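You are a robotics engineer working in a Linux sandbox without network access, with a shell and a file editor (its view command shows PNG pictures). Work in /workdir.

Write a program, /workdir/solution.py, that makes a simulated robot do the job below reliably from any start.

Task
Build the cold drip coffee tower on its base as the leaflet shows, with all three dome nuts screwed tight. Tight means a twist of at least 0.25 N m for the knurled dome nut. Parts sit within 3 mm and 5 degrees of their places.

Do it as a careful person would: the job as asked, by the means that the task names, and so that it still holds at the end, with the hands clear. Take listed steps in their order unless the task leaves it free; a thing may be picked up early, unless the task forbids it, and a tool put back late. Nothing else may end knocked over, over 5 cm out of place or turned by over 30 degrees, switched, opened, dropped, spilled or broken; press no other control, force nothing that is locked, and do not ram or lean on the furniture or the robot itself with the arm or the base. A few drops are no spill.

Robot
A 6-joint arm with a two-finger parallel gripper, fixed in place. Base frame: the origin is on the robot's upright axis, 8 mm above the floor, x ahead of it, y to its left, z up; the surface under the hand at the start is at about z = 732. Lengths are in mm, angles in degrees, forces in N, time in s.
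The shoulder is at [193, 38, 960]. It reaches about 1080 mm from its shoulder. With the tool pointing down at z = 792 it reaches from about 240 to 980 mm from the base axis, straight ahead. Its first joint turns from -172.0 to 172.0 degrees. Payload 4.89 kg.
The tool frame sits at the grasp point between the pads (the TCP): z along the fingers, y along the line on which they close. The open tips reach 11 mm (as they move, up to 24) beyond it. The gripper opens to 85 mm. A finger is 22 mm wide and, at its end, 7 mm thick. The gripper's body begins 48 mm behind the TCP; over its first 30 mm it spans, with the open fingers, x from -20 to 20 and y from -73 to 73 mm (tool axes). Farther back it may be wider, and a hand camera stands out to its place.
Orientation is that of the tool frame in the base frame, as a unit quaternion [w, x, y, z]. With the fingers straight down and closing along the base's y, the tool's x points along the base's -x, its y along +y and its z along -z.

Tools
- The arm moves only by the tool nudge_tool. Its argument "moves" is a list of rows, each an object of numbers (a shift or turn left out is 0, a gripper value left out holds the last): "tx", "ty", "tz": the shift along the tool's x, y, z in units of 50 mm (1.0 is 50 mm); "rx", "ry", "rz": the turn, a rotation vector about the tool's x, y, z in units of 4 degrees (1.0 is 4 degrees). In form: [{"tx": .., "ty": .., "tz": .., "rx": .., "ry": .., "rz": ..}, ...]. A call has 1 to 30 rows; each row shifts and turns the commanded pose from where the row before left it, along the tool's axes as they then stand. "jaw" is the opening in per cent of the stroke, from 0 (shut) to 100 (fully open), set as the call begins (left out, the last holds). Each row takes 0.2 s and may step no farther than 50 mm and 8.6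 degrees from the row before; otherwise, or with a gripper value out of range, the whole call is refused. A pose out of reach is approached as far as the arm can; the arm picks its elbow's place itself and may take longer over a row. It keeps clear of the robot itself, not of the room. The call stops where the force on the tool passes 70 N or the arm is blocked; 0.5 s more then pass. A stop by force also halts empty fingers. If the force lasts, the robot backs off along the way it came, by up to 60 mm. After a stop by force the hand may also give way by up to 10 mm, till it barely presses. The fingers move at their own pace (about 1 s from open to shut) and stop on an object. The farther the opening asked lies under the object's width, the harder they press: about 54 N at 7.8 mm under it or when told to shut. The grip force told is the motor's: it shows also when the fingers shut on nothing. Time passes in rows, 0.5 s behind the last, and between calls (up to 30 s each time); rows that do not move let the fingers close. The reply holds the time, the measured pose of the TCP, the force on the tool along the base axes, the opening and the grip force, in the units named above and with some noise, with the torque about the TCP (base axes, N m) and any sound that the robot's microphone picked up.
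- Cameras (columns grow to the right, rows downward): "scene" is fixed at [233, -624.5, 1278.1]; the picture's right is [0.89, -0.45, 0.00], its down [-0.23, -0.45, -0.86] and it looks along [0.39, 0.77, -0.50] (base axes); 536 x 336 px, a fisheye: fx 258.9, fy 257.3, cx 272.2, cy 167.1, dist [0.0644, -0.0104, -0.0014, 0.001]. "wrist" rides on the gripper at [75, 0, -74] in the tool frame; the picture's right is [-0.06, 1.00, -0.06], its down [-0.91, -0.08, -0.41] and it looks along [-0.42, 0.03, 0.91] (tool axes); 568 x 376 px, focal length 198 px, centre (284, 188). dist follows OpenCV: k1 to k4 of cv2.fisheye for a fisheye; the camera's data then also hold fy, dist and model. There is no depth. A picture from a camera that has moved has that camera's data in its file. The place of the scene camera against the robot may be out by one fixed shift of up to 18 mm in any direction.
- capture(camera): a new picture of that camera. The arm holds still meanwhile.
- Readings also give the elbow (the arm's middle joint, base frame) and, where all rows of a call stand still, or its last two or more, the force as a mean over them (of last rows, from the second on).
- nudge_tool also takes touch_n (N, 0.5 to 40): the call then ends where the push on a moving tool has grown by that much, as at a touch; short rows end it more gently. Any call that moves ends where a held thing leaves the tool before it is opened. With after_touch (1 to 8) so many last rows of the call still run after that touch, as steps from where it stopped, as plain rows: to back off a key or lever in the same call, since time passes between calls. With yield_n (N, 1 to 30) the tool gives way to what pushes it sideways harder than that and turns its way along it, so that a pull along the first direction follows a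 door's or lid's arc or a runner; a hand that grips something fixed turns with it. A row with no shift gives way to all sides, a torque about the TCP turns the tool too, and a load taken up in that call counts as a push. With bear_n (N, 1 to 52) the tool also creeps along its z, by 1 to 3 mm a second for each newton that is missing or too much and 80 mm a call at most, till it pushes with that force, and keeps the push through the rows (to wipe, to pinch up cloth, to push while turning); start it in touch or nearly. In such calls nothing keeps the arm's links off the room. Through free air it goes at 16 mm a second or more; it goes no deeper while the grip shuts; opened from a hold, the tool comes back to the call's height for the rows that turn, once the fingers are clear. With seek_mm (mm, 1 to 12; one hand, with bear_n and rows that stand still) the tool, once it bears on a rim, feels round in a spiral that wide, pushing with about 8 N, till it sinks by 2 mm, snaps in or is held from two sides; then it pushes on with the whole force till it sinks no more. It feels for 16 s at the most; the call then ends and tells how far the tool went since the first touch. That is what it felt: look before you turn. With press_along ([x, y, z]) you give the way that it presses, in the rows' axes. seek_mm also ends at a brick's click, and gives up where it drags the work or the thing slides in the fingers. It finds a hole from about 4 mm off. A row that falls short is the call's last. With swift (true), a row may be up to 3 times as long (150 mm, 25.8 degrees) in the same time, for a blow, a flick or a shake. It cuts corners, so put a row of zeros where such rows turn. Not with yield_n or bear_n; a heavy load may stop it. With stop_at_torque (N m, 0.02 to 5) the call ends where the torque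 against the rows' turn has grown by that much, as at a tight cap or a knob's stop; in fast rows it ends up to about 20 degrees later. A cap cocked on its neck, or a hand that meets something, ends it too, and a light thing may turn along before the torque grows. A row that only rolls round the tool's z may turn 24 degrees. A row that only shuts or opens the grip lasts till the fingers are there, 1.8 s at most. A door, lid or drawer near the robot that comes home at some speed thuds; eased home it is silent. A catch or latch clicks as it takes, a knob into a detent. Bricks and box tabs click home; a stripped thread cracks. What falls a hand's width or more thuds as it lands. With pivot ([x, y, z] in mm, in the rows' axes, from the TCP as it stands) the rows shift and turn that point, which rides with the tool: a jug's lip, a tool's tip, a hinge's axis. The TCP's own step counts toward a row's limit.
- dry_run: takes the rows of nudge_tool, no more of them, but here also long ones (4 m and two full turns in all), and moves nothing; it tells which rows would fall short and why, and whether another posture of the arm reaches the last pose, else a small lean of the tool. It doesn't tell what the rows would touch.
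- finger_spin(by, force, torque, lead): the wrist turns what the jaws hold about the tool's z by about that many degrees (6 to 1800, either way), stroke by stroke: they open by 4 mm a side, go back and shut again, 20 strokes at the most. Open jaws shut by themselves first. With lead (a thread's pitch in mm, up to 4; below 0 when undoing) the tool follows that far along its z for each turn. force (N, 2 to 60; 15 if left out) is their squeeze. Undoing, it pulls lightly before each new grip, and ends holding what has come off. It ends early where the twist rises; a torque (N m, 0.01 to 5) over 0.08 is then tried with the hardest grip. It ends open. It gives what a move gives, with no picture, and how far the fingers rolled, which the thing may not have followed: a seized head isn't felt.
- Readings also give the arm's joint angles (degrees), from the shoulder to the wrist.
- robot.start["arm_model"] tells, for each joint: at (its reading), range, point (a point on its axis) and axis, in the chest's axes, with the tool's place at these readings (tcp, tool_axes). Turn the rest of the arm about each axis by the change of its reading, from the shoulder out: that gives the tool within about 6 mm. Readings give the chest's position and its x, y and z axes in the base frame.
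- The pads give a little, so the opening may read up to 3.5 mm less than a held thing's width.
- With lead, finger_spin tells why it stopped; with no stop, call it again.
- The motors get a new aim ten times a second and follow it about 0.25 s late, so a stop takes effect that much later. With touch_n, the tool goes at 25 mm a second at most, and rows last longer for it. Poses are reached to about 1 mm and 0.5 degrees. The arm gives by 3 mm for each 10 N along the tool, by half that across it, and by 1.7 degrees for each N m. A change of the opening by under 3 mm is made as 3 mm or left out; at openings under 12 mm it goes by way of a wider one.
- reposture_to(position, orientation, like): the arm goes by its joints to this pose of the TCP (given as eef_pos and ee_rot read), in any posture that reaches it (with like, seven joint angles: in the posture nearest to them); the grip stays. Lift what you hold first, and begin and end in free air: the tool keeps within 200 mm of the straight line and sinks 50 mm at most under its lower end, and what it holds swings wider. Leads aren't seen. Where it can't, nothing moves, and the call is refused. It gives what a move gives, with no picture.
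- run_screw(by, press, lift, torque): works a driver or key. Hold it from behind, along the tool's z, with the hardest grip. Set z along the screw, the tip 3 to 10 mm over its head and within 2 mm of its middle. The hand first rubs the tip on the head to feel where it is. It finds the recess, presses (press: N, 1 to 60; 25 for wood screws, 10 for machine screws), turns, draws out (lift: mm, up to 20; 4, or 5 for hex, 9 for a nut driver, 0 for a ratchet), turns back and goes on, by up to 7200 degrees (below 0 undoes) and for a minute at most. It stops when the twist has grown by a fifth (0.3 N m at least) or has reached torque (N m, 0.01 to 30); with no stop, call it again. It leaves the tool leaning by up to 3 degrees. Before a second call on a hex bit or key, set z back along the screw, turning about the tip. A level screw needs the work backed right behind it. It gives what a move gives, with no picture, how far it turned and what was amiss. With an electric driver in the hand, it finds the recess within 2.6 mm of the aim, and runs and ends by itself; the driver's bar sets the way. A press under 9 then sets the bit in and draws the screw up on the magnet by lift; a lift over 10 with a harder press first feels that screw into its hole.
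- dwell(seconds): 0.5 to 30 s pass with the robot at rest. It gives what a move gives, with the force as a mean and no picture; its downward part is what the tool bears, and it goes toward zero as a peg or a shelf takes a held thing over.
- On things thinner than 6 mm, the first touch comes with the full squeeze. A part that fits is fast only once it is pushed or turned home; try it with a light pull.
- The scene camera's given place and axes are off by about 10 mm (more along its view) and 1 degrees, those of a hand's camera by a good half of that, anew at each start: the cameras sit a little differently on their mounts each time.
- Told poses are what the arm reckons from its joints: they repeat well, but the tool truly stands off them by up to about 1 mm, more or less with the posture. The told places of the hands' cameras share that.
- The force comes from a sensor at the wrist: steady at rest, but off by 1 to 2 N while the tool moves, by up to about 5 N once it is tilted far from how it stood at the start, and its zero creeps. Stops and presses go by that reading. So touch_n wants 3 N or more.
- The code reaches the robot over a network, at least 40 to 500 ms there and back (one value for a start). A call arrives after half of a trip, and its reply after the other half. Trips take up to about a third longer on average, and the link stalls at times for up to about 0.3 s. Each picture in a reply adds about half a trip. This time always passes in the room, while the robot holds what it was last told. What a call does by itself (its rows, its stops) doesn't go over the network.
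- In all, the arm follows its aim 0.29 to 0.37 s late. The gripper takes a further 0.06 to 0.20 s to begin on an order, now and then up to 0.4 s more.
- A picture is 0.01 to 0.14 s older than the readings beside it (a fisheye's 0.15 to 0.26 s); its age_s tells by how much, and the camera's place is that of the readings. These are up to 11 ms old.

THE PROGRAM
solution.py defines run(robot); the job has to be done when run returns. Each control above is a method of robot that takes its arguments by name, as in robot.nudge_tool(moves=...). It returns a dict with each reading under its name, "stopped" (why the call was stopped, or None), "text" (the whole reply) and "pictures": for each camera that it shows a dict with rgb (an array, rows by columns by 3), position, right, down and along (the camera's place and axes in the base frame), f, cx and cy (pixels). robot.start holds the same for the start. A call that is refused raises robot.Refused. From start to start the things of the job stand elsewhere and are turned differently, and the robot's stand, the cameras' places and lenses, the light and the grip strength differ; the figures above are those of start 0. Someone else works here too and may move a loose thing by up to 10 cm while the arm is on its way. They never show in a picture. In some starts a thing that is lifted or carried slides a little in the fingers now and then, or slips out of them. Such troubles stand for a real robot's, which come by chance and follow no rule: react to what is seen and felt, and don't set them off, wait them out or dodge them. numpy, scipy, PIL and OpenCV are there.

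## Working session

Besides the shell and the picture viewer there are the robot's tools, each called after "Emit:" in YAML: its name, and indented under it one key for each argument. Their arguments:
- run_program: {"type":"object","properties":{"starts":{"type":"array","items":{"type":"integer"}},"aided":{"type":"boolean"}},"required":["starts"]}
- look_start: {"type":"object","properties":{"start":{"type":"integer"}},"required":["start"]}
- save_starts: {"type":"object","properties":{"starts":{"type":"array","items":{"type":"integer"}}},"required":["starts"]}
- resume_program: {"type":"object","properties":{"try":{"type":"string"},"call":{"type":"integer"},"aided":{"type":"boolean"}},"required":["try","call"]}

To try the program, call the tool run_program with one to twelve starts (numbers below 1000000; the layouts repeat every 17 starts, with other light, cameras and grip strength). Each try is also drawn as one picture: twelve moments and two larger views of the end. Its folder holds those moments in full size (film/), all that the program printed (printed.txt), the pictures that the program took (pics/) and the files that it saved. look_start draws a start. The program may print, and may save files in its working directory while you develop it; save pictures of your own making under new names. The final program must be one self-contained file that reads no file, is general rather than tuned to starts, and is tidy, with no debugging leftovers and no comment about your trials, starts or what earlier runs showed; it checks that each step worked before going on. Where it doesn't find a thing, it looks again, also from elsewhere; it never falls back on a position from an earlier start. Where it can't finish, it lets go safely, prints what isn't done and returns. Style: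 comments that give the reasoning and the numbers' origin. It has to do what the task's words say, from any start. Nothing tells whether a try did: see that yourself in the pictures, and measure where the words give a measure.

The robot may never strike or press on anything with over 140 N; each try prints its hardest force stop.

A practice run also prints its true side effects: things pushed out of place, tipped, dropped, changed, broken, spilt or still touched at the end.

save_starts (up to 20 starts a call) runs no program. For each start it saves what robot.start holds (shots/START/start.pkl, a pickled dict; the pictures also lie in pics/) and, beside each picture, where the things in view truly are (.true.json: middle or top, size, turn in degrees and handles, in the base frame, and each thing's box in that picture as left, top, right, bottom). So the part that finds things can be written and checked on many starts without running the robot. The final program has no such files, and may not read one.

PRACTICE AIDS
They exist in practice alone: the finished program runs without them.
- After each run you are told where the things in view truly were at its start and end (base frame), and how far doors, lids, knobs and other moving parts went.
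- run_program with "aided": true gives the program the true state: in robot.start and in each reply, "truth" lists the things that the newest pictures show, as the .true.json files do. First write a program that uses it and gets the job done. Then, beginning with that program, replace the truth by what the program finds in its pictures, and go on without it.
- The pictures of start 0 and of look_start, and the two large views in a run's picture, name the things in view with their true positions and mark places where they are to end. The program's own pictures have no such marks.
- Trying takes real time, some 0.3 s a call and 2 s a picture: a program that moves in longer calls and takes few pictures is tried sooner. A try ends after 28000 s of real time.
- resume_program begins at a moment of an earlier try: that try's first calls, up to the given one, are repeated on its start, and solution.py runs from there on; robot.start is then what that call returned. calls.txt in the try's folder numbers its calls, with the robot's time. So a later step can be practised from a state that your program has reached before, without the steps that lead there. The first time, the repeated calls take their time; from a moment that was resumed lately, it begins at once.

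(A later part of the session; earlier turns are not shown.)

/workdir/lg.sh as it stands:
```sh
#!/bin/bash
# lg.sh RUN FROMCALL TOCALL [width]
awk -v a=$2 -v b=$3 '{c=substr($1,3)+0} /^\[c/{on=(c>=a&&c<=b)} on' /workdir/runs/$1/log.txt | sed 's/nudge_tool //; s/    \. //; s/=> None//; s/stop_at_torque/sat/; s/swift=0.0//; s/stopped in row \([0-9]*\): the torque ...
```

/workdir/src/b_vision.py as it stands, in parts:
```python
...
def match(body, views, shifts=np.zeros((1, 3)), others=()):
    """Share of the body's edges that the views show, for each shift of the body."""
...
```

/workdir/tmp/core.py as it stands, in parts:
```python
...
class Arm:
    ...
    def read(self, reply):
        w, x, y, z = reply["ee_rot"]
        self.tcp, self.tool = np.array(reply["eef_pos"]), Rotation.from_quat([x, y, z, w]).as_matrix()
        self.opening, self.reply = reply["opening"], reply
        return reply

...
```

```bash
cd /workdir && ./lg.sh 032_start54 358 380 160 | grep -v "MARK\|seen?"; grep "recheck_base" runs/032_start54/log.txt | awk '{c=substr($1,3)+0} c>350' | cut -c1-130 | awk 'NR<4 || NR>12' | head -14; ./lg.sh 032_start54 724 757 160 | grep -v "MARK\|seen?"
```

```text
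[c358 p122 t627] moves=2 jaw=38.67 -> [809.4 -414.0 1001.9] F [-0.1 -0.2 -0.6] T [0.05 -0.02 0.01] o 33.1 0.0 
[c359 p122 t632] moves=22 -> [809.2 -413.9 986.3] F [-0.1 -0.2 -0.1] T [0.05 -0.03 0.01] o 33.1 0.0 
[c360 p122 t634] moves=7 touch_n=5.0 -> [809.1 -413.7 961.3] F [0.1 -0.5 0.7] T [0.1 0.0 0.01] o 33.1 0.1 
[c361 p122 t636] moves=2 jaw=22.22 -> [808.7 -413.8 961.4] F [0.1 -0.5 0.4] T [0.07 0.05 0.0] o 24.1 36.0 
[c362 p122 t640] moves=15 swift=1.0 sat=0.12 -> [808.4 -414.9 960.1] F [-0.3 -3.5 2.2] T [0.07 0.12 0.03] o 23.5 33.2 
[c363 p122 t644] moves=16 swift=1.0 jaw=38.67 -> [809.1 -414.1 959.5] F [-0.1 -0.6 0.2] T [0.1 -0.01 0.01] o 32.8 0.1 
[c364 p122 t645] moves=2 jaw=20.75 -> [808.7 -414.2 959.5] F [-0.2 -0.4 0.3] T [0.04 -0.01 0.01] o 24.4 58.6 
[c365 p122 t649] moves=15 swift=1.0 sat=0.12 -> [807.9 -415.3 958.5] F [-2.1 -4.2 -0.6] T [0.1 0.13 0.04] o 24.4 59.7 
[c366 p122 t653] moves=16 swift=1.0 jaw=38.67 -> [808.6 -413.7 959.6] F [0.0 -0.8 0.0] T [0.14 0.0 0.01] o 33.1 0.1 
[c367 p122 t655] moves=2 jaw=21.49 -> [808.2 -413.9 959.7] F [-3.5 -0.8 0.0] T [0.1 0.02 0.02] o 24.4 47.7 
[c368 p122 t659] moves=15 swift=1.0 sat=0.12 -> [807.4 -415.6 958.7] F [-3.1 -2.6 1.3] T [0.09 0.07 0.03] o 24.4 47.8 
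[c369 p122 t664] moves=16 swift=1.0 jaw=38.67 -> [808.8 -413.5 957.6] F [0.0 -0.2 0.1] T [0.04 0.0 0.02] o 33.1 0.0 
[c370 p122 t666] moves=2 jaw=21.28 -> [808.4 -414.0 957.5] F [-3.7 -0.8 0.4] T [0.06 -0.02 0.0] o 23.5 36.6 
[c371 p122 t670] moves=15 swift=1.0 sat=0.12 -> [808.4 -415.4 957.1] F [-1.5 -4.0 0.2] T [0.14 0.06 0.04] o 23.2 36.1 
[c372 p122 t674] moves=16 swift=1.0 jaw=38.67 -> [808.5 -414.2 958.1] F [-0.2 -0.4 0.0] T [0.07 -0.05 0.02] o 32.8 0.0 
[c373 p122 t676] moves=2 jaw=19.73 -> [809.0 -414.0 958.3] F [0.0 -0.5 -0.2] T [0.11 -0.03 0.0] o 24.4 59.9 
[c374 p122 t680] moves=15 swift=1.0 sat=0.12 -> [807.6 -416.9 958.2] F [-0.9 -7.0 2.4] T [-0.1 -0.06 0.03] o 24.4 60.0 
[c375 p122 t686] moves=16 swift=1.0 jaw=38.67 -> [808.9 -413.5 956.8] F [0.2 -0.4 -0.5] T [0.07 0.03 0.02] o 33.1 0.1 
[c376 p122 t688] moves=2 jaw=20.65 -> [808.4 -413.7 956.9] F [0.1 -0.6 -0.3] T [0.08 0.04 0.02] o 24.4 59.8 
[c377 p122 t694] moves=15 swift=1.0 sat=0.12 -> [807.6 -417.2 958.4] F [-1.5 -7.4 4.5] T [-0.04 0.0 0.01] o 23.5 55.3 
[c378 p122 t699] moves=16 swift=1.0 jaw=38.67 -> [809.0 -413.7 955.3] F [0.5 -0.9 -0.2] T [0.13 0.06 0.03] o 32.5 0.0 
[c379 p122 t700] moves=2 jaw=21.49 -> [809.0 -413.7 955.3] F [0.4 -0.6 -0.3] T [0.11 0.06 0.03] o 18.3 0.0 
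[c379 p122 t700] !! screw_down Setback: the fingers have lost the nut
[c379 p122 t700] !! add_part Setback: the fingers have lost the nut
[c380 p122 t702] moves=8 -> [808.5 -414.3 1014.7] F [0.2 0.1 -0.3] T [0.01 0.0 0.01] o 18.3 0.1 
[c380 p122 t702] back_off 
[c357 p122 t625] recheck_base  => True base@[ 796.95 -350.99  738.19] lean0.0 yaw40.88 err[-0.1  0.   1.2] tilt0 m0.52
[c414 p139 t759] recheck_base  => True base@[ 819.   -353.15  738.08] lean0.1 yaw61.49 err[-0.  -0.2  1.1] tilt0 m0.57
[c419 p141 t777] recheck_base  => True base@[ 819.1  -353.11  738.19] lean0.0 yaw62.18 err[ 0.1 -0.1  1.2] tilt0 m0.50
[c666 p212 t1312] recheck_base  => True base@[ 819.38 -352.08  738.12] lean0.0 yaw62.07 err[0.4 0.9 1.1] tilt0 m0.72
[c668 p213 t1314] recheck_base  => False base@[ 819.38 -352.08  738.12] lean0.0 yaw62.07 err[0.4 0.9 1.1] tilt0 m0.00
[c668 p213 t1314] recheck_base  => True base@[ 819.08 -351.99  738.11] lean0.0 yaw56.16 err[0.1 1.  1.1] tilt0 m0.87
[c672 p214 t1320] recheck_base  => False base@[ 819.08 -351.99  738.11] lean0.0 yaw56.16 err[0.1 1.  1.1] tilt0 m0.00
[c672 p214 t1320] recheck_base  => True base@[ 818.94 -352.33  738.11] lean0.0 yaw60.01 err[-0.1  0.7  1.1] tilt0 m0.68
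[c681 p216 t1336] recheck_base  => True base@[ 819.1  -351.88  738.12] lean0.0 yaw61.97 err[0.1 1.1 1.1] tilt0 m0.55
[c729 p218 t1462] recheck_base  => True base@[ 819.26 -352.14  738.14] lean0.0 yaw61.63 err[0.3 0.9 1.1] tilt0 m0.64
[c743 p224 t1487] recheck_base  => True base@[ 819.64 -352.2   738.13] lean0.0 yaw60.82 err[0.6 0.8 1.1] tilt0 m0.58
[c745 p225 t1488] recheck_base  => True base@[ 819.6  -351.87  738.11] lean0.0 yaw60.38 err[0.6 1.1 1.1] tilt0 m0.62
[c756 p227 t1506] recheck_base  => False base@[ 819.6  -351.87  738.11] lean0.0 yaw60.38 err[0.6 1.1 1.1] tilt0 m0.47
[c791 p244 t1567] recheck_base  => True base@[ 819.47 -352.34  737.92] lean0.0 yaw60.95 err[0.5 0.7 0.9] tilt0 m0.61
[c724 p216 t1454] moves=2 jaw=49.12 -> [754.7 -353.6 952.8] F [0.2 -0.2 -0.4] T [0.06 -0.01 0.03] o 41.5 0.1 
[c725 p216 t1456] moves=6 -> [755.4 -352.9 985.7] F [0.6 -0.1 -0.6] T [0.02 0.06 0.02] o 41.5 0.0 
[c726 p216 t1458] moves=7 -> [754.4 -354.3 1002.5] F [0.0 -0.4 -0.3] T [0.08 -0.04 0.02] o 42.0 0.0 
[c728 p217 t1462] moves=14 -> [749.3 -351.3 1001.1] F [-0.7 -0.3 -0.3] T [0.08 -0.15 0.07] o 42.0 0.1 
[c729 p218 t1462] recheck_base => True base@[ 819.26 -352.14 738.14] lean0.0 yaw61.63 err[0.3 0.9 1.1] tilt0 m0.64
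[c729 p218 t1462] on_tower => dome nut@[ 754.91 -353.63 924.63] lean0.0 err[0.9 0.4 0.6] tilt0 rel [-32.43 57.12 190.32] off [0.3 0.48 0.61]
[c729 p218 t1462] add_part 
[c729 p218 t1462] plan => (12.56 grip(h-46 t0 w56.8) -28.37) 
[c730 p218 t1465] moves=2 jaw=85.58 -> [749.3 -351.3 1001.0] F [-0.8 -0.3 -0.3] T [0.08 -0.16 0.07] o 72.8 0.1 
[c731 p218 t1470] moves=18 -> [545.3 -429.1 855.2] F [0.4 -0.3 0.4] T [0.06 0.04 0.03] o 72.8 0.0 
[c733 p219 t1473] moves=13 -> [545.3 -429.0 855.4] F [0.3 -0.2 0.4] T [0.05 0.02 0.04] o 72.8 0.0 
[c734 p220 t1473] locate => water vessel@[ 544.62 -428.96 737.75] lean0.0 err[-0.4 1. 0.7] tilt0 
[c734 p220 t1473] forget_gone => () 
[c735 p220 t1474] moves=3 -> [544.7 -428.5 834.7] F [0.1 -0.2 0.2] T [0.05 -0.01 0.04] o 72.8 0.0 
[c736 p220 t1477] moves=9 touch_n=5.0 -> [544.8 -428.6 798.7] F [0.3 -0.3 0.3] T [0.06 0.01 0.04] o 72.8 0.1 
[c737 p221 t1477] locate => water vessel@[ 544.87 -428.68 737.85] lean0.0 err[-0.1 1.3 0.9] tilt0 
[c738 p221 t1478] moves=2 jaw=0.0 -> [544.8 -428.7 798.9] F [0.6 0.1 0.0] T [-0.03 0.03 0.04] o 56.8 59.2 
[c740 p222 t1481] moves=8 -> [544.8 -428.9 829.0] F [0.5 0.2 -2.6] T [-0.02 0.03 0.03] o 56.8 59.8 
[c741 p223 t1481] check_hold water vessel@[ 545.52 -428.34 767.85] lean0.0 err[-0.5 0.7 0.8] tilt0 m0.44 intool [ 0. 0.9 61.2]
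[c741 p223 t1481] take => True grip(h-46 t0 w56.8)
[c742 p223 t1487] moves=25 -> [819.5 -354.6 1022.8] F [0.4 -0.1 -1.2] T [0.04 0.02 0.05] o 56.8 59.7 
[c743 p224 t1487] check_hold water vessel@[ 819.66 -353.78 961.65] lean0.3 err[-0.3 1.2 0.6] tilt0 m0.35 intool [ 0. 0.9 61.2]
[c743 p224 t1487] recheck_base => True base@[ 819.64 -352.2 738.13] lean0.0 yaw60.82 err[0.6 0.8 1.1] tilt0 m0.58
[c744 p224 t1488] moves=4 -> [820.2 -353.4 995.1] F [0.3 0.0 -2.1] T [0.01 0.01 0.05] o 56.8 59.6 
[c745 p225 t1488] check_hold water vessel@[ 820.88 -352.46 933.95] lean0.2 err[-0.1 0.5 1. ] tilt0 m0.42 intool [ 0. 0.9 61.2]
[c745 p225 t1488] recheck_base => True base@[ 819.6 -351.87 738.11] lean0.0 yaw60.38 err[0.6 1.1 1.1] tilt0 m0.62
[c746 p225 t1490] moves=3 -> [819.2 -352.7 988.3] F [1.0 -0.1 -2.1] T [0.03 0.12 0.04] o 56.8 59.6 
[c747 p225 t1491] moves=3 -> [819.3 -352.7 988.6] F [0.7 -0.1 -2.0] T [0.04 0.07 0.04] o 56.8 59.4 
[c748 p225 t1493] moves=9 touch_n=5.0 -> [819.3 -352.8 980.3] F [-0.2 -0.3 -1.9] T [0.07 0.08 0.04] o 56.8 59.5 
[c749 p225 t1495] moves=3 touch_n=5.0 -> [819.2 -352.0 975.0] F [0.7 -0.6 -2.1] T [0.11 0.07 0.04] o 56.8 59.3 
[c750 p225 t1497] moves=10 touch_n=5.0 -> [819.4 -352.0 972.2] F [0.3 0.0 -2.1] T [0.01 0.0 0.04] o 56.8 60.0 TOUCH 7
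[c750 p225 t1497] lower => 0.78 
[c750 p225 t1497] put => True 
[c751 p225 t1498] moves=2 jaw=77.32 -> [819.4 -352.0 972.3] F [0.2 0.0 -0.3] T [0.01 0.0 0.04] o 66.1 0.1 
[c752 p225 t1500] moves=6 -> [819.3 -352.1 1011.8] F [0.2 0.2 -0.3] T [-0.02 -0.01 0.02] o 66.1 0.2 
[c753 p225 t1503] moves=13 -> [819.3 -352.1 1039.7] F [0.4 -0.2 -0.1] T [0.04 0.03 0.03] o 66.1 0.0 
[c755 p226 t1506] moves=13 -> [819.1 -351.8 1039.5] F [0.4 0.0 -0.1] T [0.02 0.02 0.03] o 66.1 0.1 
[c756 p227 t1506] recheck_base => False base@[ 819.6 -351.87 738.11] lean0.0 yaw60.38 err[0.6 1.1 1.1] tilt0 m0.47
[c756 p227 t1506] !! on_tower Setback: the base is no longer where it was
[c756 p227 t1506] !! add_part Setback: the base is no longer where it was
[c757 p227 t1510] moves=8 -> [811.4 -348.5 1099.2] F [0.1 0.0 -0.8] T [0.01 -0.01 0.04] o 66.1 0.0 
[c757 p227 t1510] back_off 
```

```bash
cd /workdir && cat > t40.py <<'E'
import glob,re,sys,numpy as np
rows=[]
for d in sorted(sum([glob.glob('runs/'+p+'*') for p in sys.argv[1:]],[])):
    try: L=open(d+'/log.txt').read().split('\n')
    except: continue
    T={int(l.split()[0]):float(l.split()[1]) for l in open(d+'/calls.txt') if l[0].isdigit()}
    P=[]
    for l in L:
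        m=re.match(r'\[c(\d+) .*?nudge_tool (.*?) -> \[(.*?)\] F \[(.*?)\] T \[(.*?)\] o (\S+) (\S+)',l)
        if m: P.append((int(m[1]),m[2],*[np.array(eval(m[k])) for k in(3,4,5)],float(m[6]),float(m[7]),'stopped' in l))
    for a,b,c in zip(P,P[1:],P[2:]):
        if 'stop_at' in b[1] and 'swift=1' in b[1] and not b[7] and b[0] in T:
            rows.append((b[6],np.hypot(*(b[2]-a[2])[:2]),b[2][2]-a[2][2],T[b[0]]-T[a[0]],b[4][2],d[5:],b[0]))
R=np.array([r[:5] for r in rows])
for lo,hi in((0,32),(32,40),(40,46),(46,52),(52,58),(58,100)):
    s=R[(R[:,0]>=lo)&(R[:,0]<hi)]
    if len(s): print(lo,hi,len(s),'lateral',np.percentile(s[:,1],[50,90,99,100]).round(1),'dz',np.percentile(s[:,2],[50,90,99,100]).round(1),'dur',np.percentile(s[:,3],[50,90,99,100]).round(1))
for r in sorted(rows,key=lambda r:-r[3])[:22]: print('%.0f lat %.1f dz %.1f dur %.1f T %.2f %s %d'%r)
E
python3 t40.py 028 029 031 032
```

```text
0 32 89 lateral [0.4 0.6 0.9 1. ] dz [-1.  -0.8 -0.7 -0.6] dur [4.  4.8 5.6 6.1]
32 40 131 lateral [0.3 0.7 1.3 1.4] dz [-1.  -0.8 -0.6 -0.4] dur [3.9 4.8 5.5 6.7]
40 46 179 lateral [0.3 0.6 1.1 1.6] dz [-1.1 -0.9 -0.7 -0.6] dur [4.1 5.  5.8 7. ]
46 52 219 lateral [0.3 0.7 1.8 3.9] dz [-1.  -0.8 -0.5  1.1] dur [4.1 5.  5.8 6.6]
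52 58 91 lateral [0.3 0.6 2.3 3.6] dz [-1.1 -0.8 -0.4  1.5] dur [4.  4.9 5.2 5.6]
58 100 67 lateral [0.4 0.8 2.  3.2] dz [-1.  -0.9 -0.5 -0.1] dur [4.  4.9 5.8 6. ]
44 lat 0.5 dz -0.7 dur 7.0 T -0.01 032_start52 361
35 lat 0.3 dz -0.8 dur 6.7 T 0.02 029_start43 396
48 lat 0.4 dz -1.2 dur 6.6 T 0.01 032_start56 452
42 lat 0.1 dz -1.0 dur 6.1 T -0.04 028_start27 400
30 lat 0.1 dz -0.8 dur 6.1 T -0.02 032_start37 331
61 lat 0.2 dz -0.9 dur 6.0 T 0.00 031_start50 738
52 lat 3.1 dz 1.1 dur 5.9 T -0.01 031_start44 490
49 lat 0.2 dz -0.9 dur 5.8 T 0.00 032_start61 397
40 lat 0.4 dz -1.1 dur 5.7 T -0.03 028_start27 391
50 lat 0.1 dz -1.1 dur 5.7 T -0.02 031_start46 467
60 lat 0.3 dz -0.8 dur 5.7 T -0.02 031_start39 376
43 lat 0.3 dz -0.8 dur 5.7 T -0.02 032_start49 669
68 lat 0.3 dz -1.1 dur 5.6 T 0.01 028_start27 403
55 lat 3.6 dz 1.5 dur 5.6 T 0.01 032_start54 377
51 lat 0.5 dz -0.7 dur 5.5 T -0.01 028_start32 505
35 lat 0.1 dz -0.9 dur 5.5 T -0.02 028_start32 583
31 lat 0.3 dz -0.8 dur 5.5 T 0.00 028_start33 576
50 lat 0.4 dz -1.2 dur 5.5 T -0.02 032_start55 421
49 lat 0.2 dz -1.1 dur 5.5 T -0.01 032_start60 496
39 lat 0.1 dz -1.1 dur 5.4 T -0.05 032_start59 403
50 lat 0.4 dz -1.4 dur 5.4 T 0.01 028_start30 393
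35 lat 0.1 dz -0.9 dur 5.4 T 0.04 029_start43 456
```

```bash
cd /workdir && ls && wc -l src/*.py && cat mk.py && cat src/z_dev.py
```

```text
ba.py
chk.py
e1.py
e2.py
e3.py
e4.py
e5.py
e6.py
e7.py
ed.py
firsts.py
leaf.py
lg.sh
lib0.py
lsall.py
mk.py
mont.py
off.py
pics
prof.py
prof2.py
raw.py
runs
shots
sl.py
solution.py
src
start0
t1.py
t10.py
t11.py
t12.py
t13.py
t14.py
t15.py
t16.py
t16b.py
t17.py
t18.py
t19.py
t2.py
t20.py
t21.py
t22.py
t23.py
t24.py
t25.py
t26.py
t27.py
t28.py
t29.py
t3.py
t30.py
t31.py
t32.py
t33.py
t34.py
t35.py
t36.py
t37.py
t38.py
t39.py
t39b.py
t4.py
t40.py
t5.py
t6.py
t7.py
t7b.py
t7c.py
t8.py
t9.py
tmp
traces.py
tw.py
util.py
x1.py
x2.py
x3.py
x4.py
x5.py
   228 src/a_shapes.py
   390 src/b_vision.py
   188 src/c_arm.py
   567 src/d_job.py
   456 src/e_work.py
    98 src/z_dev.py
  1927 total
#!/usr/bin/env python3
"""mk.py [final] | [resume RUN CALL] [extra FILE]"""
import sys,glob,pickle,base64
a=sys.argv[1:]
s=''.join(open(f).read() for f in sorted(glob.glob('/workdir/src/[a-y]_*.py')))
if 'final' not in a:
    d=open('/workdir/src/z_dev.py').read().replace('#TRACES',open('/workdir/traces.py').read())
    if 'resume' in a:
        i=a.index('resume');m=pickle.load(open(glob.glob('/workdir/runs/'+a[i+1]+'*')[0]+'/marks.pkl','rb'))
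        d=d.replace('_RESUME = None','_RESUME = %r'%base64.b64encode(pickle.dumps(m[int(a[i+2])])).decode())
    if 'extra' in a: d=d.replace('#EXTRA',open(a[a.index('extra')+1]).read())
    s+=d
compile(s,'solution.py','exec')
open('/workdir/solution.py','w').write(s);print(len(s.splitlines()),'lines')


# ======================= development wrapper =======================
import pickle, time, traceback, base64, zlib
np.set_printoptions(suppress=True, linewidth=220, precision=2)
_SH = {s.name: s for s in LEAFLET_ORDER + [BASE]}
_TN = {FLASK: 'drip flask', SHELF: 'tower shelf', CYLINDER: 'coffee cylinder', FILTER: 'ceramic filter', SPREADER: 'drip spreader',
       PILLAR: 'tower pillar', NUT: 'knurled dome nut', VESSEL: 'water vessel', LID: 'tower lid', BASE: 'tower base'}
class _D: calls = 0; pics = []; lines = []; job = None; truth = None; clock = 0; marks = {}; depth = 0
def _log(*a):
    _D.lines.append('[c%d p%d t%.0f] ' % (_D.calls, len(_D.pics) - 1, _D.clock) + ' '.join(str(x) for x in a))
def _pack(x):
    if isinstance(x, Body): return ('BODY', x.shape.name, x.place.tolist(), x.axes.tolist(), float(x.scale))
    if isinstance(x, np.ndarray): return ('ARR', x.tolist(), x.shape)
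    if isinstance(x, (list, tuple)): return type(x)(_pack(y) for y in x)
    if isinstance(x, np.generic): return x.item()
    return x if isinstance(x, (int, float, str, bool, type(None))) else None
def _unpack(x):
    if isinstance(x, tuple) and x and isinstance(x[0], str):
        if x[0] == 'BODY': return Body(_SH[x[1]], *x[2:])
        if x[0] == 'ARR': return np.array(x[1]).reshape(x[2])
    if isinstance(x, (list, tuple)): return type(x)(_unpack(y) for y in x)
    return x
def _state():
    j = _D.job
    d = {k: _pack(v) for k, v in vars(j).items() if k != 'arm'}
    d['mount'] = _pack(j.arm.mount.error)
    return d
def _true(b):
    best = None
    for o in _D.truth or []:
        if o['name'] == _TN[b.shape] and 'centre' in o:
            c = np.r_[o['centre'][:2], o['foot_top_z'][0]]
            if b.shape is SHELF: c = c - 16.5 * b.scale * level(o['yaw'] + 90.)
            if best is None or np.linalg.norm(c - b.place) < np.linalg.norm(best[0] - b.place): best = (c, o)
    return '' if best is None else ' err%s tilt%s' % ((b.place - best[0]).round(1), best[1].get('tilt'))
def _show(x):
    if isinstance(x, Body): return '%s@%s lean%.1f%s%s' % (x.shape.name, x.place.round(2), x.lean, '' if x.shape.round else ' yaw%.2f' % bearing_of(x.axes[:, 0]), _true(x))
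    if isinstance(x, Grip): return 'grip(h%.0f t%.0f w%.1f)' % (heading_of(x.tool), x.tilt, x.width)
    if isinstance(x, View): return 'view'
    if isinstance(x, np.ndarray) and x.shape == (3, 3): return 'R(h%.0f t%.0f)' % (heading_of(x), np.degrees(np.arccos(np.clip(-x[2, 2], -1, 1))))
    if isinstance(x, (list, tuple)): return '(' + ', '.join(_show(y) for y in x) + ')' if len(x) < 5 else '(%d)' % len(x)
    if isinstance(x, (float, np.floating)): return '%.2f' % x
    return str(x)
class _Robot:
    def __init__(s, r): s.r = r; s.start = r.start; s.Refused = r.Refused
    def __getattr__(s, name):
        f = getattr(s.r, name)
        def call(**kw):
            _D.calls += 1
            r = f(**kw)
            _D.clock = r.get('clock', _D.clock)
            if name == 'capture':
                a = _D.job.arm; p = dict(r['pictures'][kw['camera']]); _D.truth = r.get('truth')
                p.update(rgb=None, tcp=a.tcp.copy(), R=a.tool.copy(), opening=a.opening, truth=r.get('truth'), call=_D.calls, state=_state())
                _D.pics.append(p)
            else:
                o = {k: (len(v) if k == 'moves' else np.round(np.asarray(v, float), 2)) for k, v in kw.items()}
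                _log('    .', name, ' '.join('%s=%s' % kv for kv in o.items()), '->', r.get('eef_pos'), 'F', r.get('force'), 'T', r.get('wrist_torque'), 'o', r.get('opening'), r.get('gripper_force'), (r.get('stopped') or '')[:110],
                     {k: v for k, v in r.items() if not k.startswith('stopped') and k not in ('stopped', 'text', 'clock', 'eef_pos', 'ee_rot', 'force', 'wrist_torque', 'opening', 'gripper_force', 'joint angles', 'elbow', 'chest position', 'chest axes', 'pictures', 'truth', 'mean force', "joints allow a turn about the tool's z of")} or '',
                     repr(r['text'][:600]) if name not in ('nudge_tool', 'dwell') or 'seek_mm' in kw else '')
            return r
        return call
def _trace(name, after=None, args=True):
    if not hasattr(Job, name): return
    f = getattr(Job, name)
    def g(self, *a, **k):
        if name in ('add_part', 'screw_down', 'tighten', 'put'):
            _D.marks[_D.calls] = _state(); _log('MARK', name, _D.calls, 'built', len(self.built))
        try:
            r = f(self, *a, **k)
        except Setback as e:
            _log('!!', name, 'Setback:', e); raise
        _log(name, _show(list(a)) if args else '', '=>', _show(r), after(self, a, r) if after else '')
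        return r
    setattr(Job, name, g)
#TRACES
_init = Job.__init__
_RESUME = None
def _init2(self, robot):
    _init(self, robot); _D.job = self
    if _RESUME:
        d = pickle.loads(base64.b64decode(_RESUME))
        self.arm.mount.error = _unpack(d.pop('mount')); self.arm.mount.known = True
        for k, v in d.items(): setattr(self, k, _unpack(v))
Job.__init__ = _init2
_run = run
#EXTRA
def run(robot):
    t = time.time(); c = time.process_time()
    try:
        _run(_Robot(robot))
    except Exception:
        print(traceback.format_exc()[-200:]); _log(traceback.format_exc())
    open('log.txt', 'w').write('\n'.join(_D.lines) + '\n')
    for p in _D.pics: p['rgb'] = None
    pickle.dump(_D.pics, open('meta.pkl', 'wb')); pickle.dump(_D.marks, open('marks.pkl', 'wb'))
    print('built', len(_D.job.built), 'calls', _D.calls, 'pics', len(_D.pics), 'clock %.0f cpu %.0f MB %d' % (_D.clock, time.process_time() - c, __import__('resource').getrusage(0).ru_maxrss // 1024))
```

```bash
cd /workdir && cat src/e_work.py | head -420
```

```text
    # ---- looking closely ----

    def close_views(self, body, heading, tilt):
        """Two close pictures of a body: one from the side, then one at that heading."""
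        top = np.r_[body.middle[:2], body.top]
        side = -80 * np.sign(wrap(heading - self.arm.bearing(top)) + 0.1)
        return [self.view_from(top + 20 * UP - 24 * tool[:, 2], tool)
                for tool in (hand(heading + side), hand(heading, tilt))]

    def locate(self, body, views, span):
        """The loose body where these views show it. A single view is one from between the
        fingers, in whose shade less of it shows."""
        self.loose.remove(body)
        others = self.near(body.place)
        turns = range(0, 360, 4) if 45 < body.lean < 170 and len(views) > 1 else [0]
        found = max((slide(body.moved(by=a * UP, about=body.middle), views, span, 0.75, others)
                     for a in turns), key=lambda trial: trial[1])[0]
        spin = 0 if body.shape.round and body.lean < 45 else 3
        found = fit(found, views, (2, 2, 0.5, 0, 0, spin, 0), others)
        if len(views) == 1 and views[0].edges_of(body, others)[2] < 0.5 * views[0].edges_of(body)[2]:
            found = body  # behind a neighbour, it is left to the fingers to tell
        elif not plainly_seen(found, match(found, views, others=others)[0] * (1.4 if len(views) == 1 else 1)):
            self.rejected.append(body)
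            raise Setback(f"the {body.shape.name} is not where it was seen")
        self.loose.insert(0, found)
        return found

    def on_tower(self, heading=None, tilt=15, pivot=None):
        """The next part, if it is seen upright at or over its place."""
        goal, lift = self.goal()
        heading = self.arm.bearing(goal.place) if heading is None else heading
        views = self.close_views(goal.moved(12 * UP), heading, tilt)
        if not self.recheck_base(views, 110, pivot):
            raise Setback("the base is no longer where it was")
        goal, others = self.goal()[0], [self.base] + self.built
        rises = np.arange(-1, min(lift, 30), 0.5)
        scores = match(goal, views, rises[:, None] * UP, others) - 0.08 * (rises > 1.5)
        body = goal.moved(rises[scores.argmax()] * UP)
        body = fit(body, views, (1, 1, 1, 0.5, 0.5, 0 if body.shape.round else 1, 0), others)
        in_line = apart(body.place, goal.place) < 2.5 and body.lean < 4
        return body if in_line and plainly_seen(body, match(body, views, others=others)[0], True) else None

    def height_left(self, part):
        return part.place[2] - self.goal()[0].place[2]

    def check_hold(self, view):
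        """Follows the held part if it has slid down, swung or turned between the pads."""
        arm, body = self.arm, self.in_hand()
        if not self.holding():
            raise Setback(f"the {body.shape.name} has slipped out of the fingers")
        pads = arm.tcp + (tip_reach(arm.opening) - 5) * arm.tool[:, 2]
        frame, expected = hand(heading_of(arm.tool)), match(body, [view])[0]
        drops = np.arange(-8, body.top - pads[2] + 8, 0.5)[:, None] * -UP
        turns = [(0, swing, 0) for swing in range(-30, 31, 2)]
        if body.shape is SHELF and expected < 0.6:
            turns += itertools.product(range(-9, 10, 3), range(-9, 10, 3), range(-12, 13, 2))
        trials = []
        for angles in turns:
            turned = body.moved(by=frame @ angles, about=pads)
            scores = match(turned, [view], drops)
            trials.append((scores.max() - np.linalg.norm(angles) / 300, turned.moved(drops[scores.argmax()])))
        trials.sort(key=lambda trial: -trial[0])
        doubt = (0.5, 0.2, 1, 0.2, 1, 0, 0) if body.shape.round else (1, 0.5, 1, 1, 1, 1, 0)
        fits = [fit(start, [view], doubt, frame=frame, about=pads)
                for start in [body] + [trial[1] for trial in trials[:1 if body.shape.round else 6]]]
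        # One picture tells less than those before the grip did, so it has to fit clearly better.
        scores = [expected] + [match(b, [view])[0] - (0.08 if k else 0.06) for k, b in enumerate(fits)]
        self.held = (([body] + fits)[np.argmax(scores)], arm.pose)

    # ---- taking and setting down ----

    def holding(self):
        return self.held is not None and self.arm.opening > 3

    def reach_for(self, body, pose):
        """Brings the open fingers down round a body."""
        depth = body.top + 8 - lowest_point(pose, self.arm.opening)
        self.travel(self.arm.drawn_in(*raised(pose, depth), 1))
        if self.arm.feel(pose, 5):
            self.blocked.append(pose)
            raise Setback(f"something is in the way of the {body.shape.name}")

    def take(self, planned, grip):
        """Lifts a part, unless a close look shows it so that this grip won't do; tells which."""
        arm = self.arm
        arm.jaws(grip.width + 16)
        views = self.close_views(planned, grip.heading, grip.tilt)
        body = self.locate(planned, views, 9)
        if self.forget_gone([b for b in self.loose if 0 < apart(b.place, body.place) < 160], views):
            raise Setback(f"a part next to the {body.shape.name} has been moved")
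        pose = carried_pose(grip.pose, planned, body)
        if self.grip_cost(pose, grip.width + 15, 30, self.posts(but=body)) == np.inf:
            return False
        self.reach_for(body, pose)
        # A last look: the part may have been moved while the hand came down.
        self.vacated = self.locate(body, [arm.look()], 1.5)
        arm.settle(*pose)
        arm.jaws(0)
        self.loose.remove(self.vacated)
        if not -4 < arm.opening - grip.width < 2:
            self.rejected.append(body)
            raise Setback(f"the fingers missed the {body.shape.name}")
        # The pads have pushed it to their middle; it still stands on the bench.
        across = arm.tool[:, 1]
        body = body.moved(across * (across @ (arm.tcp - pose[0])))
        view = arm.look()
        if not body.shape.round:
            body = max((slide(body.moved(by=a * UP), [view], 4, 1) for a in range(-8, 9, 2)),
                       key=lambda found: found[1])[0]
        body = fit(body, [view], (0.3, 0.3, 0, 0, 0, 0, 0) if body.shape.round else (1, 1, 0, 0, 0, 2, 0))
        self.held = (body, arm.pose)
        arm.go(arm.drawn_in(*raised(arm.pose, 30), 1), 6)
        self.check_hold(arm.look())
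        return True

    def line_up(self, heading):
        """Sees the held part and the base in one picture; returns the pose that seats it."""
        view = self.arm.look()
        self.check_hold(view)
        if not (self.recheck_base([view]) or self.recheck_base([view], 110)):
            raise Setback("the base is no longer where it was")
        return setting_pose(*self.held, self.goal()[0], heading)

    def lower(self, seat, lift, force=5):
        """Feels down towards a seat, slowest where contact is due; returns the height left."""
        arm = self.arm
        for height, step in ((lift - 5, 1.2), (4, 4), (-3 - 0.4 * force, 1)):
            if seat[0][2] + height < arm.tcp[2] and arm.feel(raised(seat, height), step, force):
                break
        return arm.tcp[2] - seat[0][2]

    def put(self, grip, heading):
        """Carries the held part to the tower and lowers it till it bears; tells whether it
        did so at the height of its seat."""
        arm = self.arm
        goal, lift = self.goal()
        over_rods = self.base.top - goal.place[2]
        seat = setting_pose(*self.held, goal, heading)
        self.travel(arm.drawn_in(*raised(seat, max(lift, over_rods) + 25), 1))
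        seat = self.line_up(heading)
        self.travel(raised(seat, lift + 10))
        for attempt, aside in enumerate([np.zeros(3)] * 2 + list(1.3 * level(np.arange(0, 360, 60.0)))):
            # The filter may be a push fit from the cylinder's mouth on, which takes up to 10 N.
            least = 5 if goal.shape is not FILTER else 28 if attempt else 16
            seat = self.line_up(heading)
            arm.settle(seat[0] + aside + (lift + 4) * UP, seat[1])
            left = self.lower((seat[0] + aside, seat[1]), lift, least)
            for force in (5, 12, 25, 40):
                if not 1.5 < left < max(lift - 7, 4) or goal.shape is NUT or not self.holding():
                    break
                # It is past the entry, but rubs on the way or is a push fit near its seat.
                seat = self.line_up(heading)
                arm.go(raised(seat, arm.tcp[2] - seat[0][2] + 1))
                left = self.lower(seat, lift, force if left < 20 else min(force, 12) + least - 5)
            # A nut slips only over the plain end of its stud, which is 5 mm long.
            if left < max(lift - (3 if goal.shape is NUT else 7), 4) or not self.holding():
                return abs(left) < 2 and self.holding()
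            arm.go(raised(arm.pose, 10), 6)
        self.bad_grips.append((grip.width, grip.tilt))
        raise Setback(f"the {goal.shape.name} does not go in")

    def let_go(self, body, slack=9):
        arm = self.arm
        if arm.opening > 3:
            arm.jaws(arm.opening + slack)
        self.held = None
        rise = max(body.top + 10 - lowest_point(arm.pose, arm.opening), 10)
        arm.go(arm.drawn_in(*raised(arm.pose, rise), 1), 12)

    def set_down(self, goals):
        """Puts the held part on the bench, as the handiest of these bodies near its old place."""
        posts = self.posts()
        goal = min(goals, key=lambda g: apart(g.middle, self.vacated.middle) / 50
                   + self.grip_cost(pitching_pose(*self.held, g), self.arm.opening + 12, 30, posts))
        self.travel(raised(pitching_pose(*self.held, goal), 25))
        self.check_hold(self.arm.look())
        self.lower(pitching_pose(*self.held, goal), 25, 4)
        self.let_go(goal, 12)
        self.vacated = None
        self.loose += [body for _, body in self.identify(goal.shape, goal.middle[:2])]

    def set_aside(self, body, clear_of=()):
        """Stands a part at a free place, or gets it as far up as one grip can: the hand pitches
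        by 115 degrees at most, and less among other things. From a lean of 65, a flat part
        drops on its foot; a tall one is laid where the next grip can stand it up."""
        shape, posts = body.shape, self.posts(but=body)
        flat = [a for a in (25, 45, 65) if shape.height < shape.radius]
        for lean in [0] + [a for a in flat + [rest[0] for rest in FALLEN[shape]] if a < min(body.lean + 1, 179)]:
            goals = [goal for goal in self.free_places(body, lean, clear_of) if lean < 70 or any(
                grip.tool[:2, 2] @ goal.axes[:2, 2] < 0
                for tilt in (45, -45) for _, grip in self.takes(goal, 0, tilt, posts))]
            grip = self.plan(body, goals, 30)[1]
            if grip is not None:
                if self.take(body, grip):
                    self.set_down(goals)
                return
        self.loose.remove(body)
        self.rejected.append(body)
        raise Setback(f"the {shape.name} can't be taken where it is")

    # ---- drawing the tower near ----

    def spare_for_nuts(self, base):
        """How much farther an upright hand could reach, over the farthest bare rod."""
        return min((self.arm.spare(at, hand(0))
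                    for at in base.outward(self.rods_without(NUT) + (ROD_TOP + 50) * UP)), default=np.inf)

    def towing_ways(self, rod, grip, posts):
        """Free ways to tow the tower by a rod till the nuts are in reach: (cost, the base at
        every 4 mm). The plate's far rim trails behind that rod like a cart's axle."""
        radius = BASE.radius * self.base.scale
        least = min(gap(self.base.place[None], radius, posts), 8)
        # The bench may end soon beyond the patch that the kit covered.
        sides = level(np.arange(0, 360, 10.0)).T
        kit = np.vstack([b.posts() for b in [self.first_base] + self.first_found])
        bounds = (kit[:, :3] @ sides + kit[:, 2:3]).max(0) + 25 - radius
        for way in -4 * level(self.arm.bearing(self.base.place) + np.arange(-90, 91, 10)):
            path, room = [self.base], 40
            while len(path) < 60 and room >= least and (path[-1].place @ sides < bounds).all():
                base, hitch = path[-1], path[-1].outward(rod)
                if len(path) % 3 == 0:
                    hold = self.grip_cost(carried_pose(grip.pose, self.base, base), grip.width + 24, 160, posts)
                    if hold == np.inf:
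                        break
                    if self.spare_for_nuts(base) > 12:
                        yield len(path) + 200 / max(room, 1) + hold, path[:]
                shaft = (hitch - base.place) / (ROD_CIRCLE * base.scale)
                if shaft @ way < 0:
                    break  # pushed, it would jack-knife
                swing = np.degrees(np.cross(shaft, way)[2] / (ROD_CIRCLE * base.scale + radius))
                path.append(base.moved(way, swing * UP, about=hitch))
                room = min(room, gap(path[-1].place[None], radius, posts))

    def plan_tow(self, aside):
        """The best way to tow the tower, with that part out of the way: (how many parts it shuts
        in, the grip, the path). The rod is held low down, as a pull at its top tips the tower."""
        plans, loose = [], [b for b in self.loose if b is not aside]
        posts = np.vstack([self.strangers] + [b.posts() for b in loose])
        for rod in self.rods:
            inward = bearing_of(self.base.place - self.base.outward(rod))
            grips = [Grip(self.base, SLEEVE, inward + skew + 180 * (tilt < 0), tilt, rod)
                     for skew in (-20, 0, 20) for tilt in (45, 52, -60)]
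            costs = [self.grip_cost(g.pose, g.width + 24, 160, self.posts(but=aside)) for g in grips]
            plans += [(costs[k] + cost, grips[k], path) for k in np.argsort(costs)[:3] if costs[k] < np.inf
                      for cost, path in self.towing_ways(rod, grips[k], posts)]
        best, tried = (np.inf, None, None), []
        for _, grip, path in sorted(plans, key=lambda plan: plan[0]):
            if best[0] and len(tried) < 40 and all(apart(path[-1].place, end) > 15 for end in tried):
                tried.append(path[-1].place)
                shut_in = sum(not self.handy(b, path[-1], loose) for b in loose)
                best = min(best, (shut_in, grip, path), key=lambda plan: plan[0])
        return best

    def tow(self, grip, path):
        arm = self.arm
        arm.jaws(grip.width + 24)
        self.reach_for(self.base, grip.pose)
        arm.jaws(0)
        if abs(arm.opening - grip.width) > 4:
            self.let_go(self.base, 24)
            raise Setback("the fingers missed the rod")
        # The near rim would dig in, unless the hand bears its share: some 10 N, or 3 mm of give.
        poses = [raised(carried_pose(grip.pose, self.base, base), 4) for base in path]
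        arm.follow(poses + [raised(poses[-1], -4)], touch_n=35)
        reached = path[np.argmin([apart(tcp, arm.tcp) for tcp, _ in poses])]
        self.base, self.built = reached, self.built_on(reached)
        self.let_go(self.base, 24)
        if not self.recheck_base(self.close_views(self.base, arm.bearing(self.base.place), 15), 70):
            raise Setback("the base is not where it was drawn")

    def draw_near(self):
        """Tows the tower to a handier place, or first sets aside a part that hinders that."""
        best = (np.inf, None, None, None)
        for aside in [None] + sorted(self.loose, key=lambda b: apart(b.place, self.base.place))[:4]:
            if best[0] and (aside is None or self.handy(aside, self.base, self.loose)):
                best = min(best, (*self.plan_tow(aside), aside), key=lambda plan: plan[0])
        _, grip, path, aside = best
        if grip is None:
            raise Setback("there is no room to draw the tower near")
        if aside is None:
            self.tow(grip, path)
        else:
            self.set_aside(aside, path)

    def make_way(self, body):
        """Helps a part that can't be brought to the tower as it is: stands it up or elsewhere,
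        or moves the neighbour or the tower that keeps the hand off it."""
        body = self.locate(body, self.close_views(body, self.arm.bearing(body.place), 15), 9)
        if self.handy(body, self.base, self.loose):
            return self.set_aside(body, [body] if body.lean < 45 else [])
        for other in sorted(self.loose, key=lambda b: apart(b.place, body.place))[1:4]:
            rest = [b for b in self.loose if b is not other]
            if self.handy(body, self.base, rest) and self.handy(other, self.base, rest):
                return self.set_aside(other, [body])
        if self.handy(body, self.base.moved(-400 * UP), self.loose):
            return self.draw_near()
        return self.set_aside(body, [body])

    # ---- the nuts ----

    def grip_nut(self):
        """Shuts on a nut with about 50 N, if the gripper has them: more makes the tower chatter.
        The force grows evenly, from an opening 2 mm over the nut's width on."""
        arm, width = self.arm, BANDS[NUT][0][0] * self.base.scale
        arm.jaws(max(width - self.bite, 12))
        if abs(arm.opening - width) > 4:
            raise Setback("the fingers have lost the nut")
        force = max(arm.reply["gripper_force"], 10)
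        self.bite = np.clip((self.bite + 2) * np.sqrt(50 / force) - 2, 3, 12)
        return force

    def release_nut(self, tcp, side):
        """Takes the load off, since the fingers would jump as they open, and goes to a new hold."""
        arm = self.arm
        for _ in range(3):
            if abs(arm.reply["force"][2]) > 5:
                arm.twirl(arm.aim[0] + 0.35 * arm.reply["force"][2] * UP, arm.side, 8, loaded=True)
        arm.twirl(tcp, side, 22, opening=BANDS[NUT][0][0] * self.base.scale + 9)
        if np.linalg.norm(arm.tcp - tcp) > 1.2:
            arm.settle(tcp, arm.aim[1])

    def screw_down(self, nut):
        """Runs a nut from where it stands on its rod down to the shelf, and tightens it;
        returns the twist that it has borne."""
        arm, height, twists = self.arm, max(self.height_left(nut), 0), [0]
        first, last = 140, -160  # what the last joint allows, with some to spare
        grip = Grip(nut, BANDS[NUT][0], arm.bearing(nut.place) + first, 0)
        seat = grip.tcp - (height - 2.5) * UP  # the tips stay 4.5 mm over the shelf
        arm.jaws(grip.width + 9)
        self.reach_for(nut, (seat + height * UP, grip.tool))
        for _ in range(int((height + 2) / PITCH * 360 / (first - last)) + 5):
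            # On the last turn the hand bears down (2.5 N a millimetre), so that the base stays
            # put, and goes slowly, as the stop comes 0.3 s late. A free nut takes 0.04 N m.
            force, lower = self.grip_nut(), max(height - PITCH * (first - last) / 360, 0)
            press, pace = (0, 22) if lower > 1 else (min(force, 50) / 10, 6)
            if press:
                arm.twirl(seat + (height - press) * UP, first, 8, loaded=True)
            snug = arm.twirl(seat + (lower - press) * UP, last, pace, loaded=True, stop_at_torque=0.12)
            height = max(height - PITCH * (first - arm.side) / 360, 0)
            if snug:
                twists.append(self.tighten(seat + height * UP))
                if max(twists) >= TIGHT or sum(twist > 0.15 for twist in twists) == 3:
                    break
            self.release_nut(seat + height * UP, first)
        self.release_nut(seat + height * UP, arm.side)
        return max(twists)

    def tighten(self, tcp):
        """Turns a nut on in steps of 4 degrees, each worth some 0.08 N m; returns the greatest
        twist that two readings have shown."""
        arm, twists = self.arm, [0, 0]
        # The knurl has twelve flats, on which the pads hold twice as well as on its corners.
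        self.release_nut(tcp, arm.side + 30 * np.ceil(max(-60 - arm.side, 0) / 30))
        zero = arm.reply["wrist_torque"][2]
        push, press, stalls = min(0.6 * self.grip_nut() - 12, 14), 0, 0
        height, flats = arm.tcp[2], arm.opening
        for step in range(20):
            press = np.clip(press + 0.35 * (push - arm.reply["force"][2]), 0, max(push, 0) / 2)
            arm.twirl(tcp - press * UP, arm.side - 4 * (step > 0), 8, loaded=True)
            twists.append(arm.reply["wrist_torque"][2] - zero)
            if step > 4 and max(twists[-4:]) < 0.1:
                break  # it still runs freely
            # The loose base may turn along from 0.2 N m on, unless the hand bears down on it.
            # But what the pads spend on bearing down, they lack for the twist.
            slid, flats = height - arm.tcp[2], min(flats, arm.opening)
            if slid > 1.2 or arm.opening > flats + 0.6:
                push = max(push - 5, 0)
            elif 0.13 < twists[-1] < twists[-2] + 0.05:
                push, stalls = min(push + 10, 48), stalls + 1
            if sorted(twists)[-2] >= TIGHT or slid > 3 or stalls > 6:
                break
        return sorted(twists)[-2]

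    # ---- step by step ----

    def fit_part(self):
        """Takes the next part to its place; returns it as it is found there."""
        for _ in range(6):
            goal, lift = self.goal()
            choice = [b for b in self.loose if b.shape is goal.shape]
            if not choice:
                raise Setback(f"no {goal.shape.name} is to be seen")
            if goal.shape is NUT and self.spare_for_nuts(self.base) < 7:
                self.draw_near()
                continue
            choice = [b for b in choice if apart(b.place, goal.place) < 5] or choice
            goals = [goal.moved(by=a * UP) for a in range(0, 360, 10 if goal.shape.round else 120)]
            plans = [(*self.plan(body, goals if body.lean < 45 else [], lift + 12), body) for body in choice]
            _, grip, heading, body = min(plans, key=lambda plan: plan[0])
            if grip is None:
                self.make_way(body)
            elif self.take(body, grip):
                felt = self.put(grip, heading)
                self.let_go(self.in_hand())
                if felt and goal.shape is FILTER:
                    return self.goal()[0]  # behind the cylinder's glass it hardly shows
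                return self.on_tower(heading, grip.tilt)
        raise Setback(f"the {goal.shape.name} can't be brought to the tower")

    def add_part(self, part=None):
        """The leaflet's next step; its part may be on the tower already."""
        shape = LEAFLET_ORDER[len(self.built)]
        if part is not None and shape is not NUT and self.height_left(part) > 2.2:
            self.loose.append(part)
            part = None
        part, twist = part or self.fit_part(), TIGHT
        if part is not None and shape is NUT:
            twist = self.screw_down(part)
            self.let_go(part)
            part = self.on_tower(pivot=part.place)
        if part is None or abs(self.height_left(part)) > (3 if shape is NUT else 2.2) or twist < 0.15:
            raise Setback(f"the {shape.name} does not sit in its place")
        if twist < 0.28:
            self.doubts.append(f"a dome nut could be tightened to {twist:.2f} N m only")
        self.built.append(part)
        self.vacated, self.bad_grips, self.blocked = None, [], []

    def take_stock(self, spread):
        """Looks at everything anew; returns the next part if it has got onto the tower."""
```

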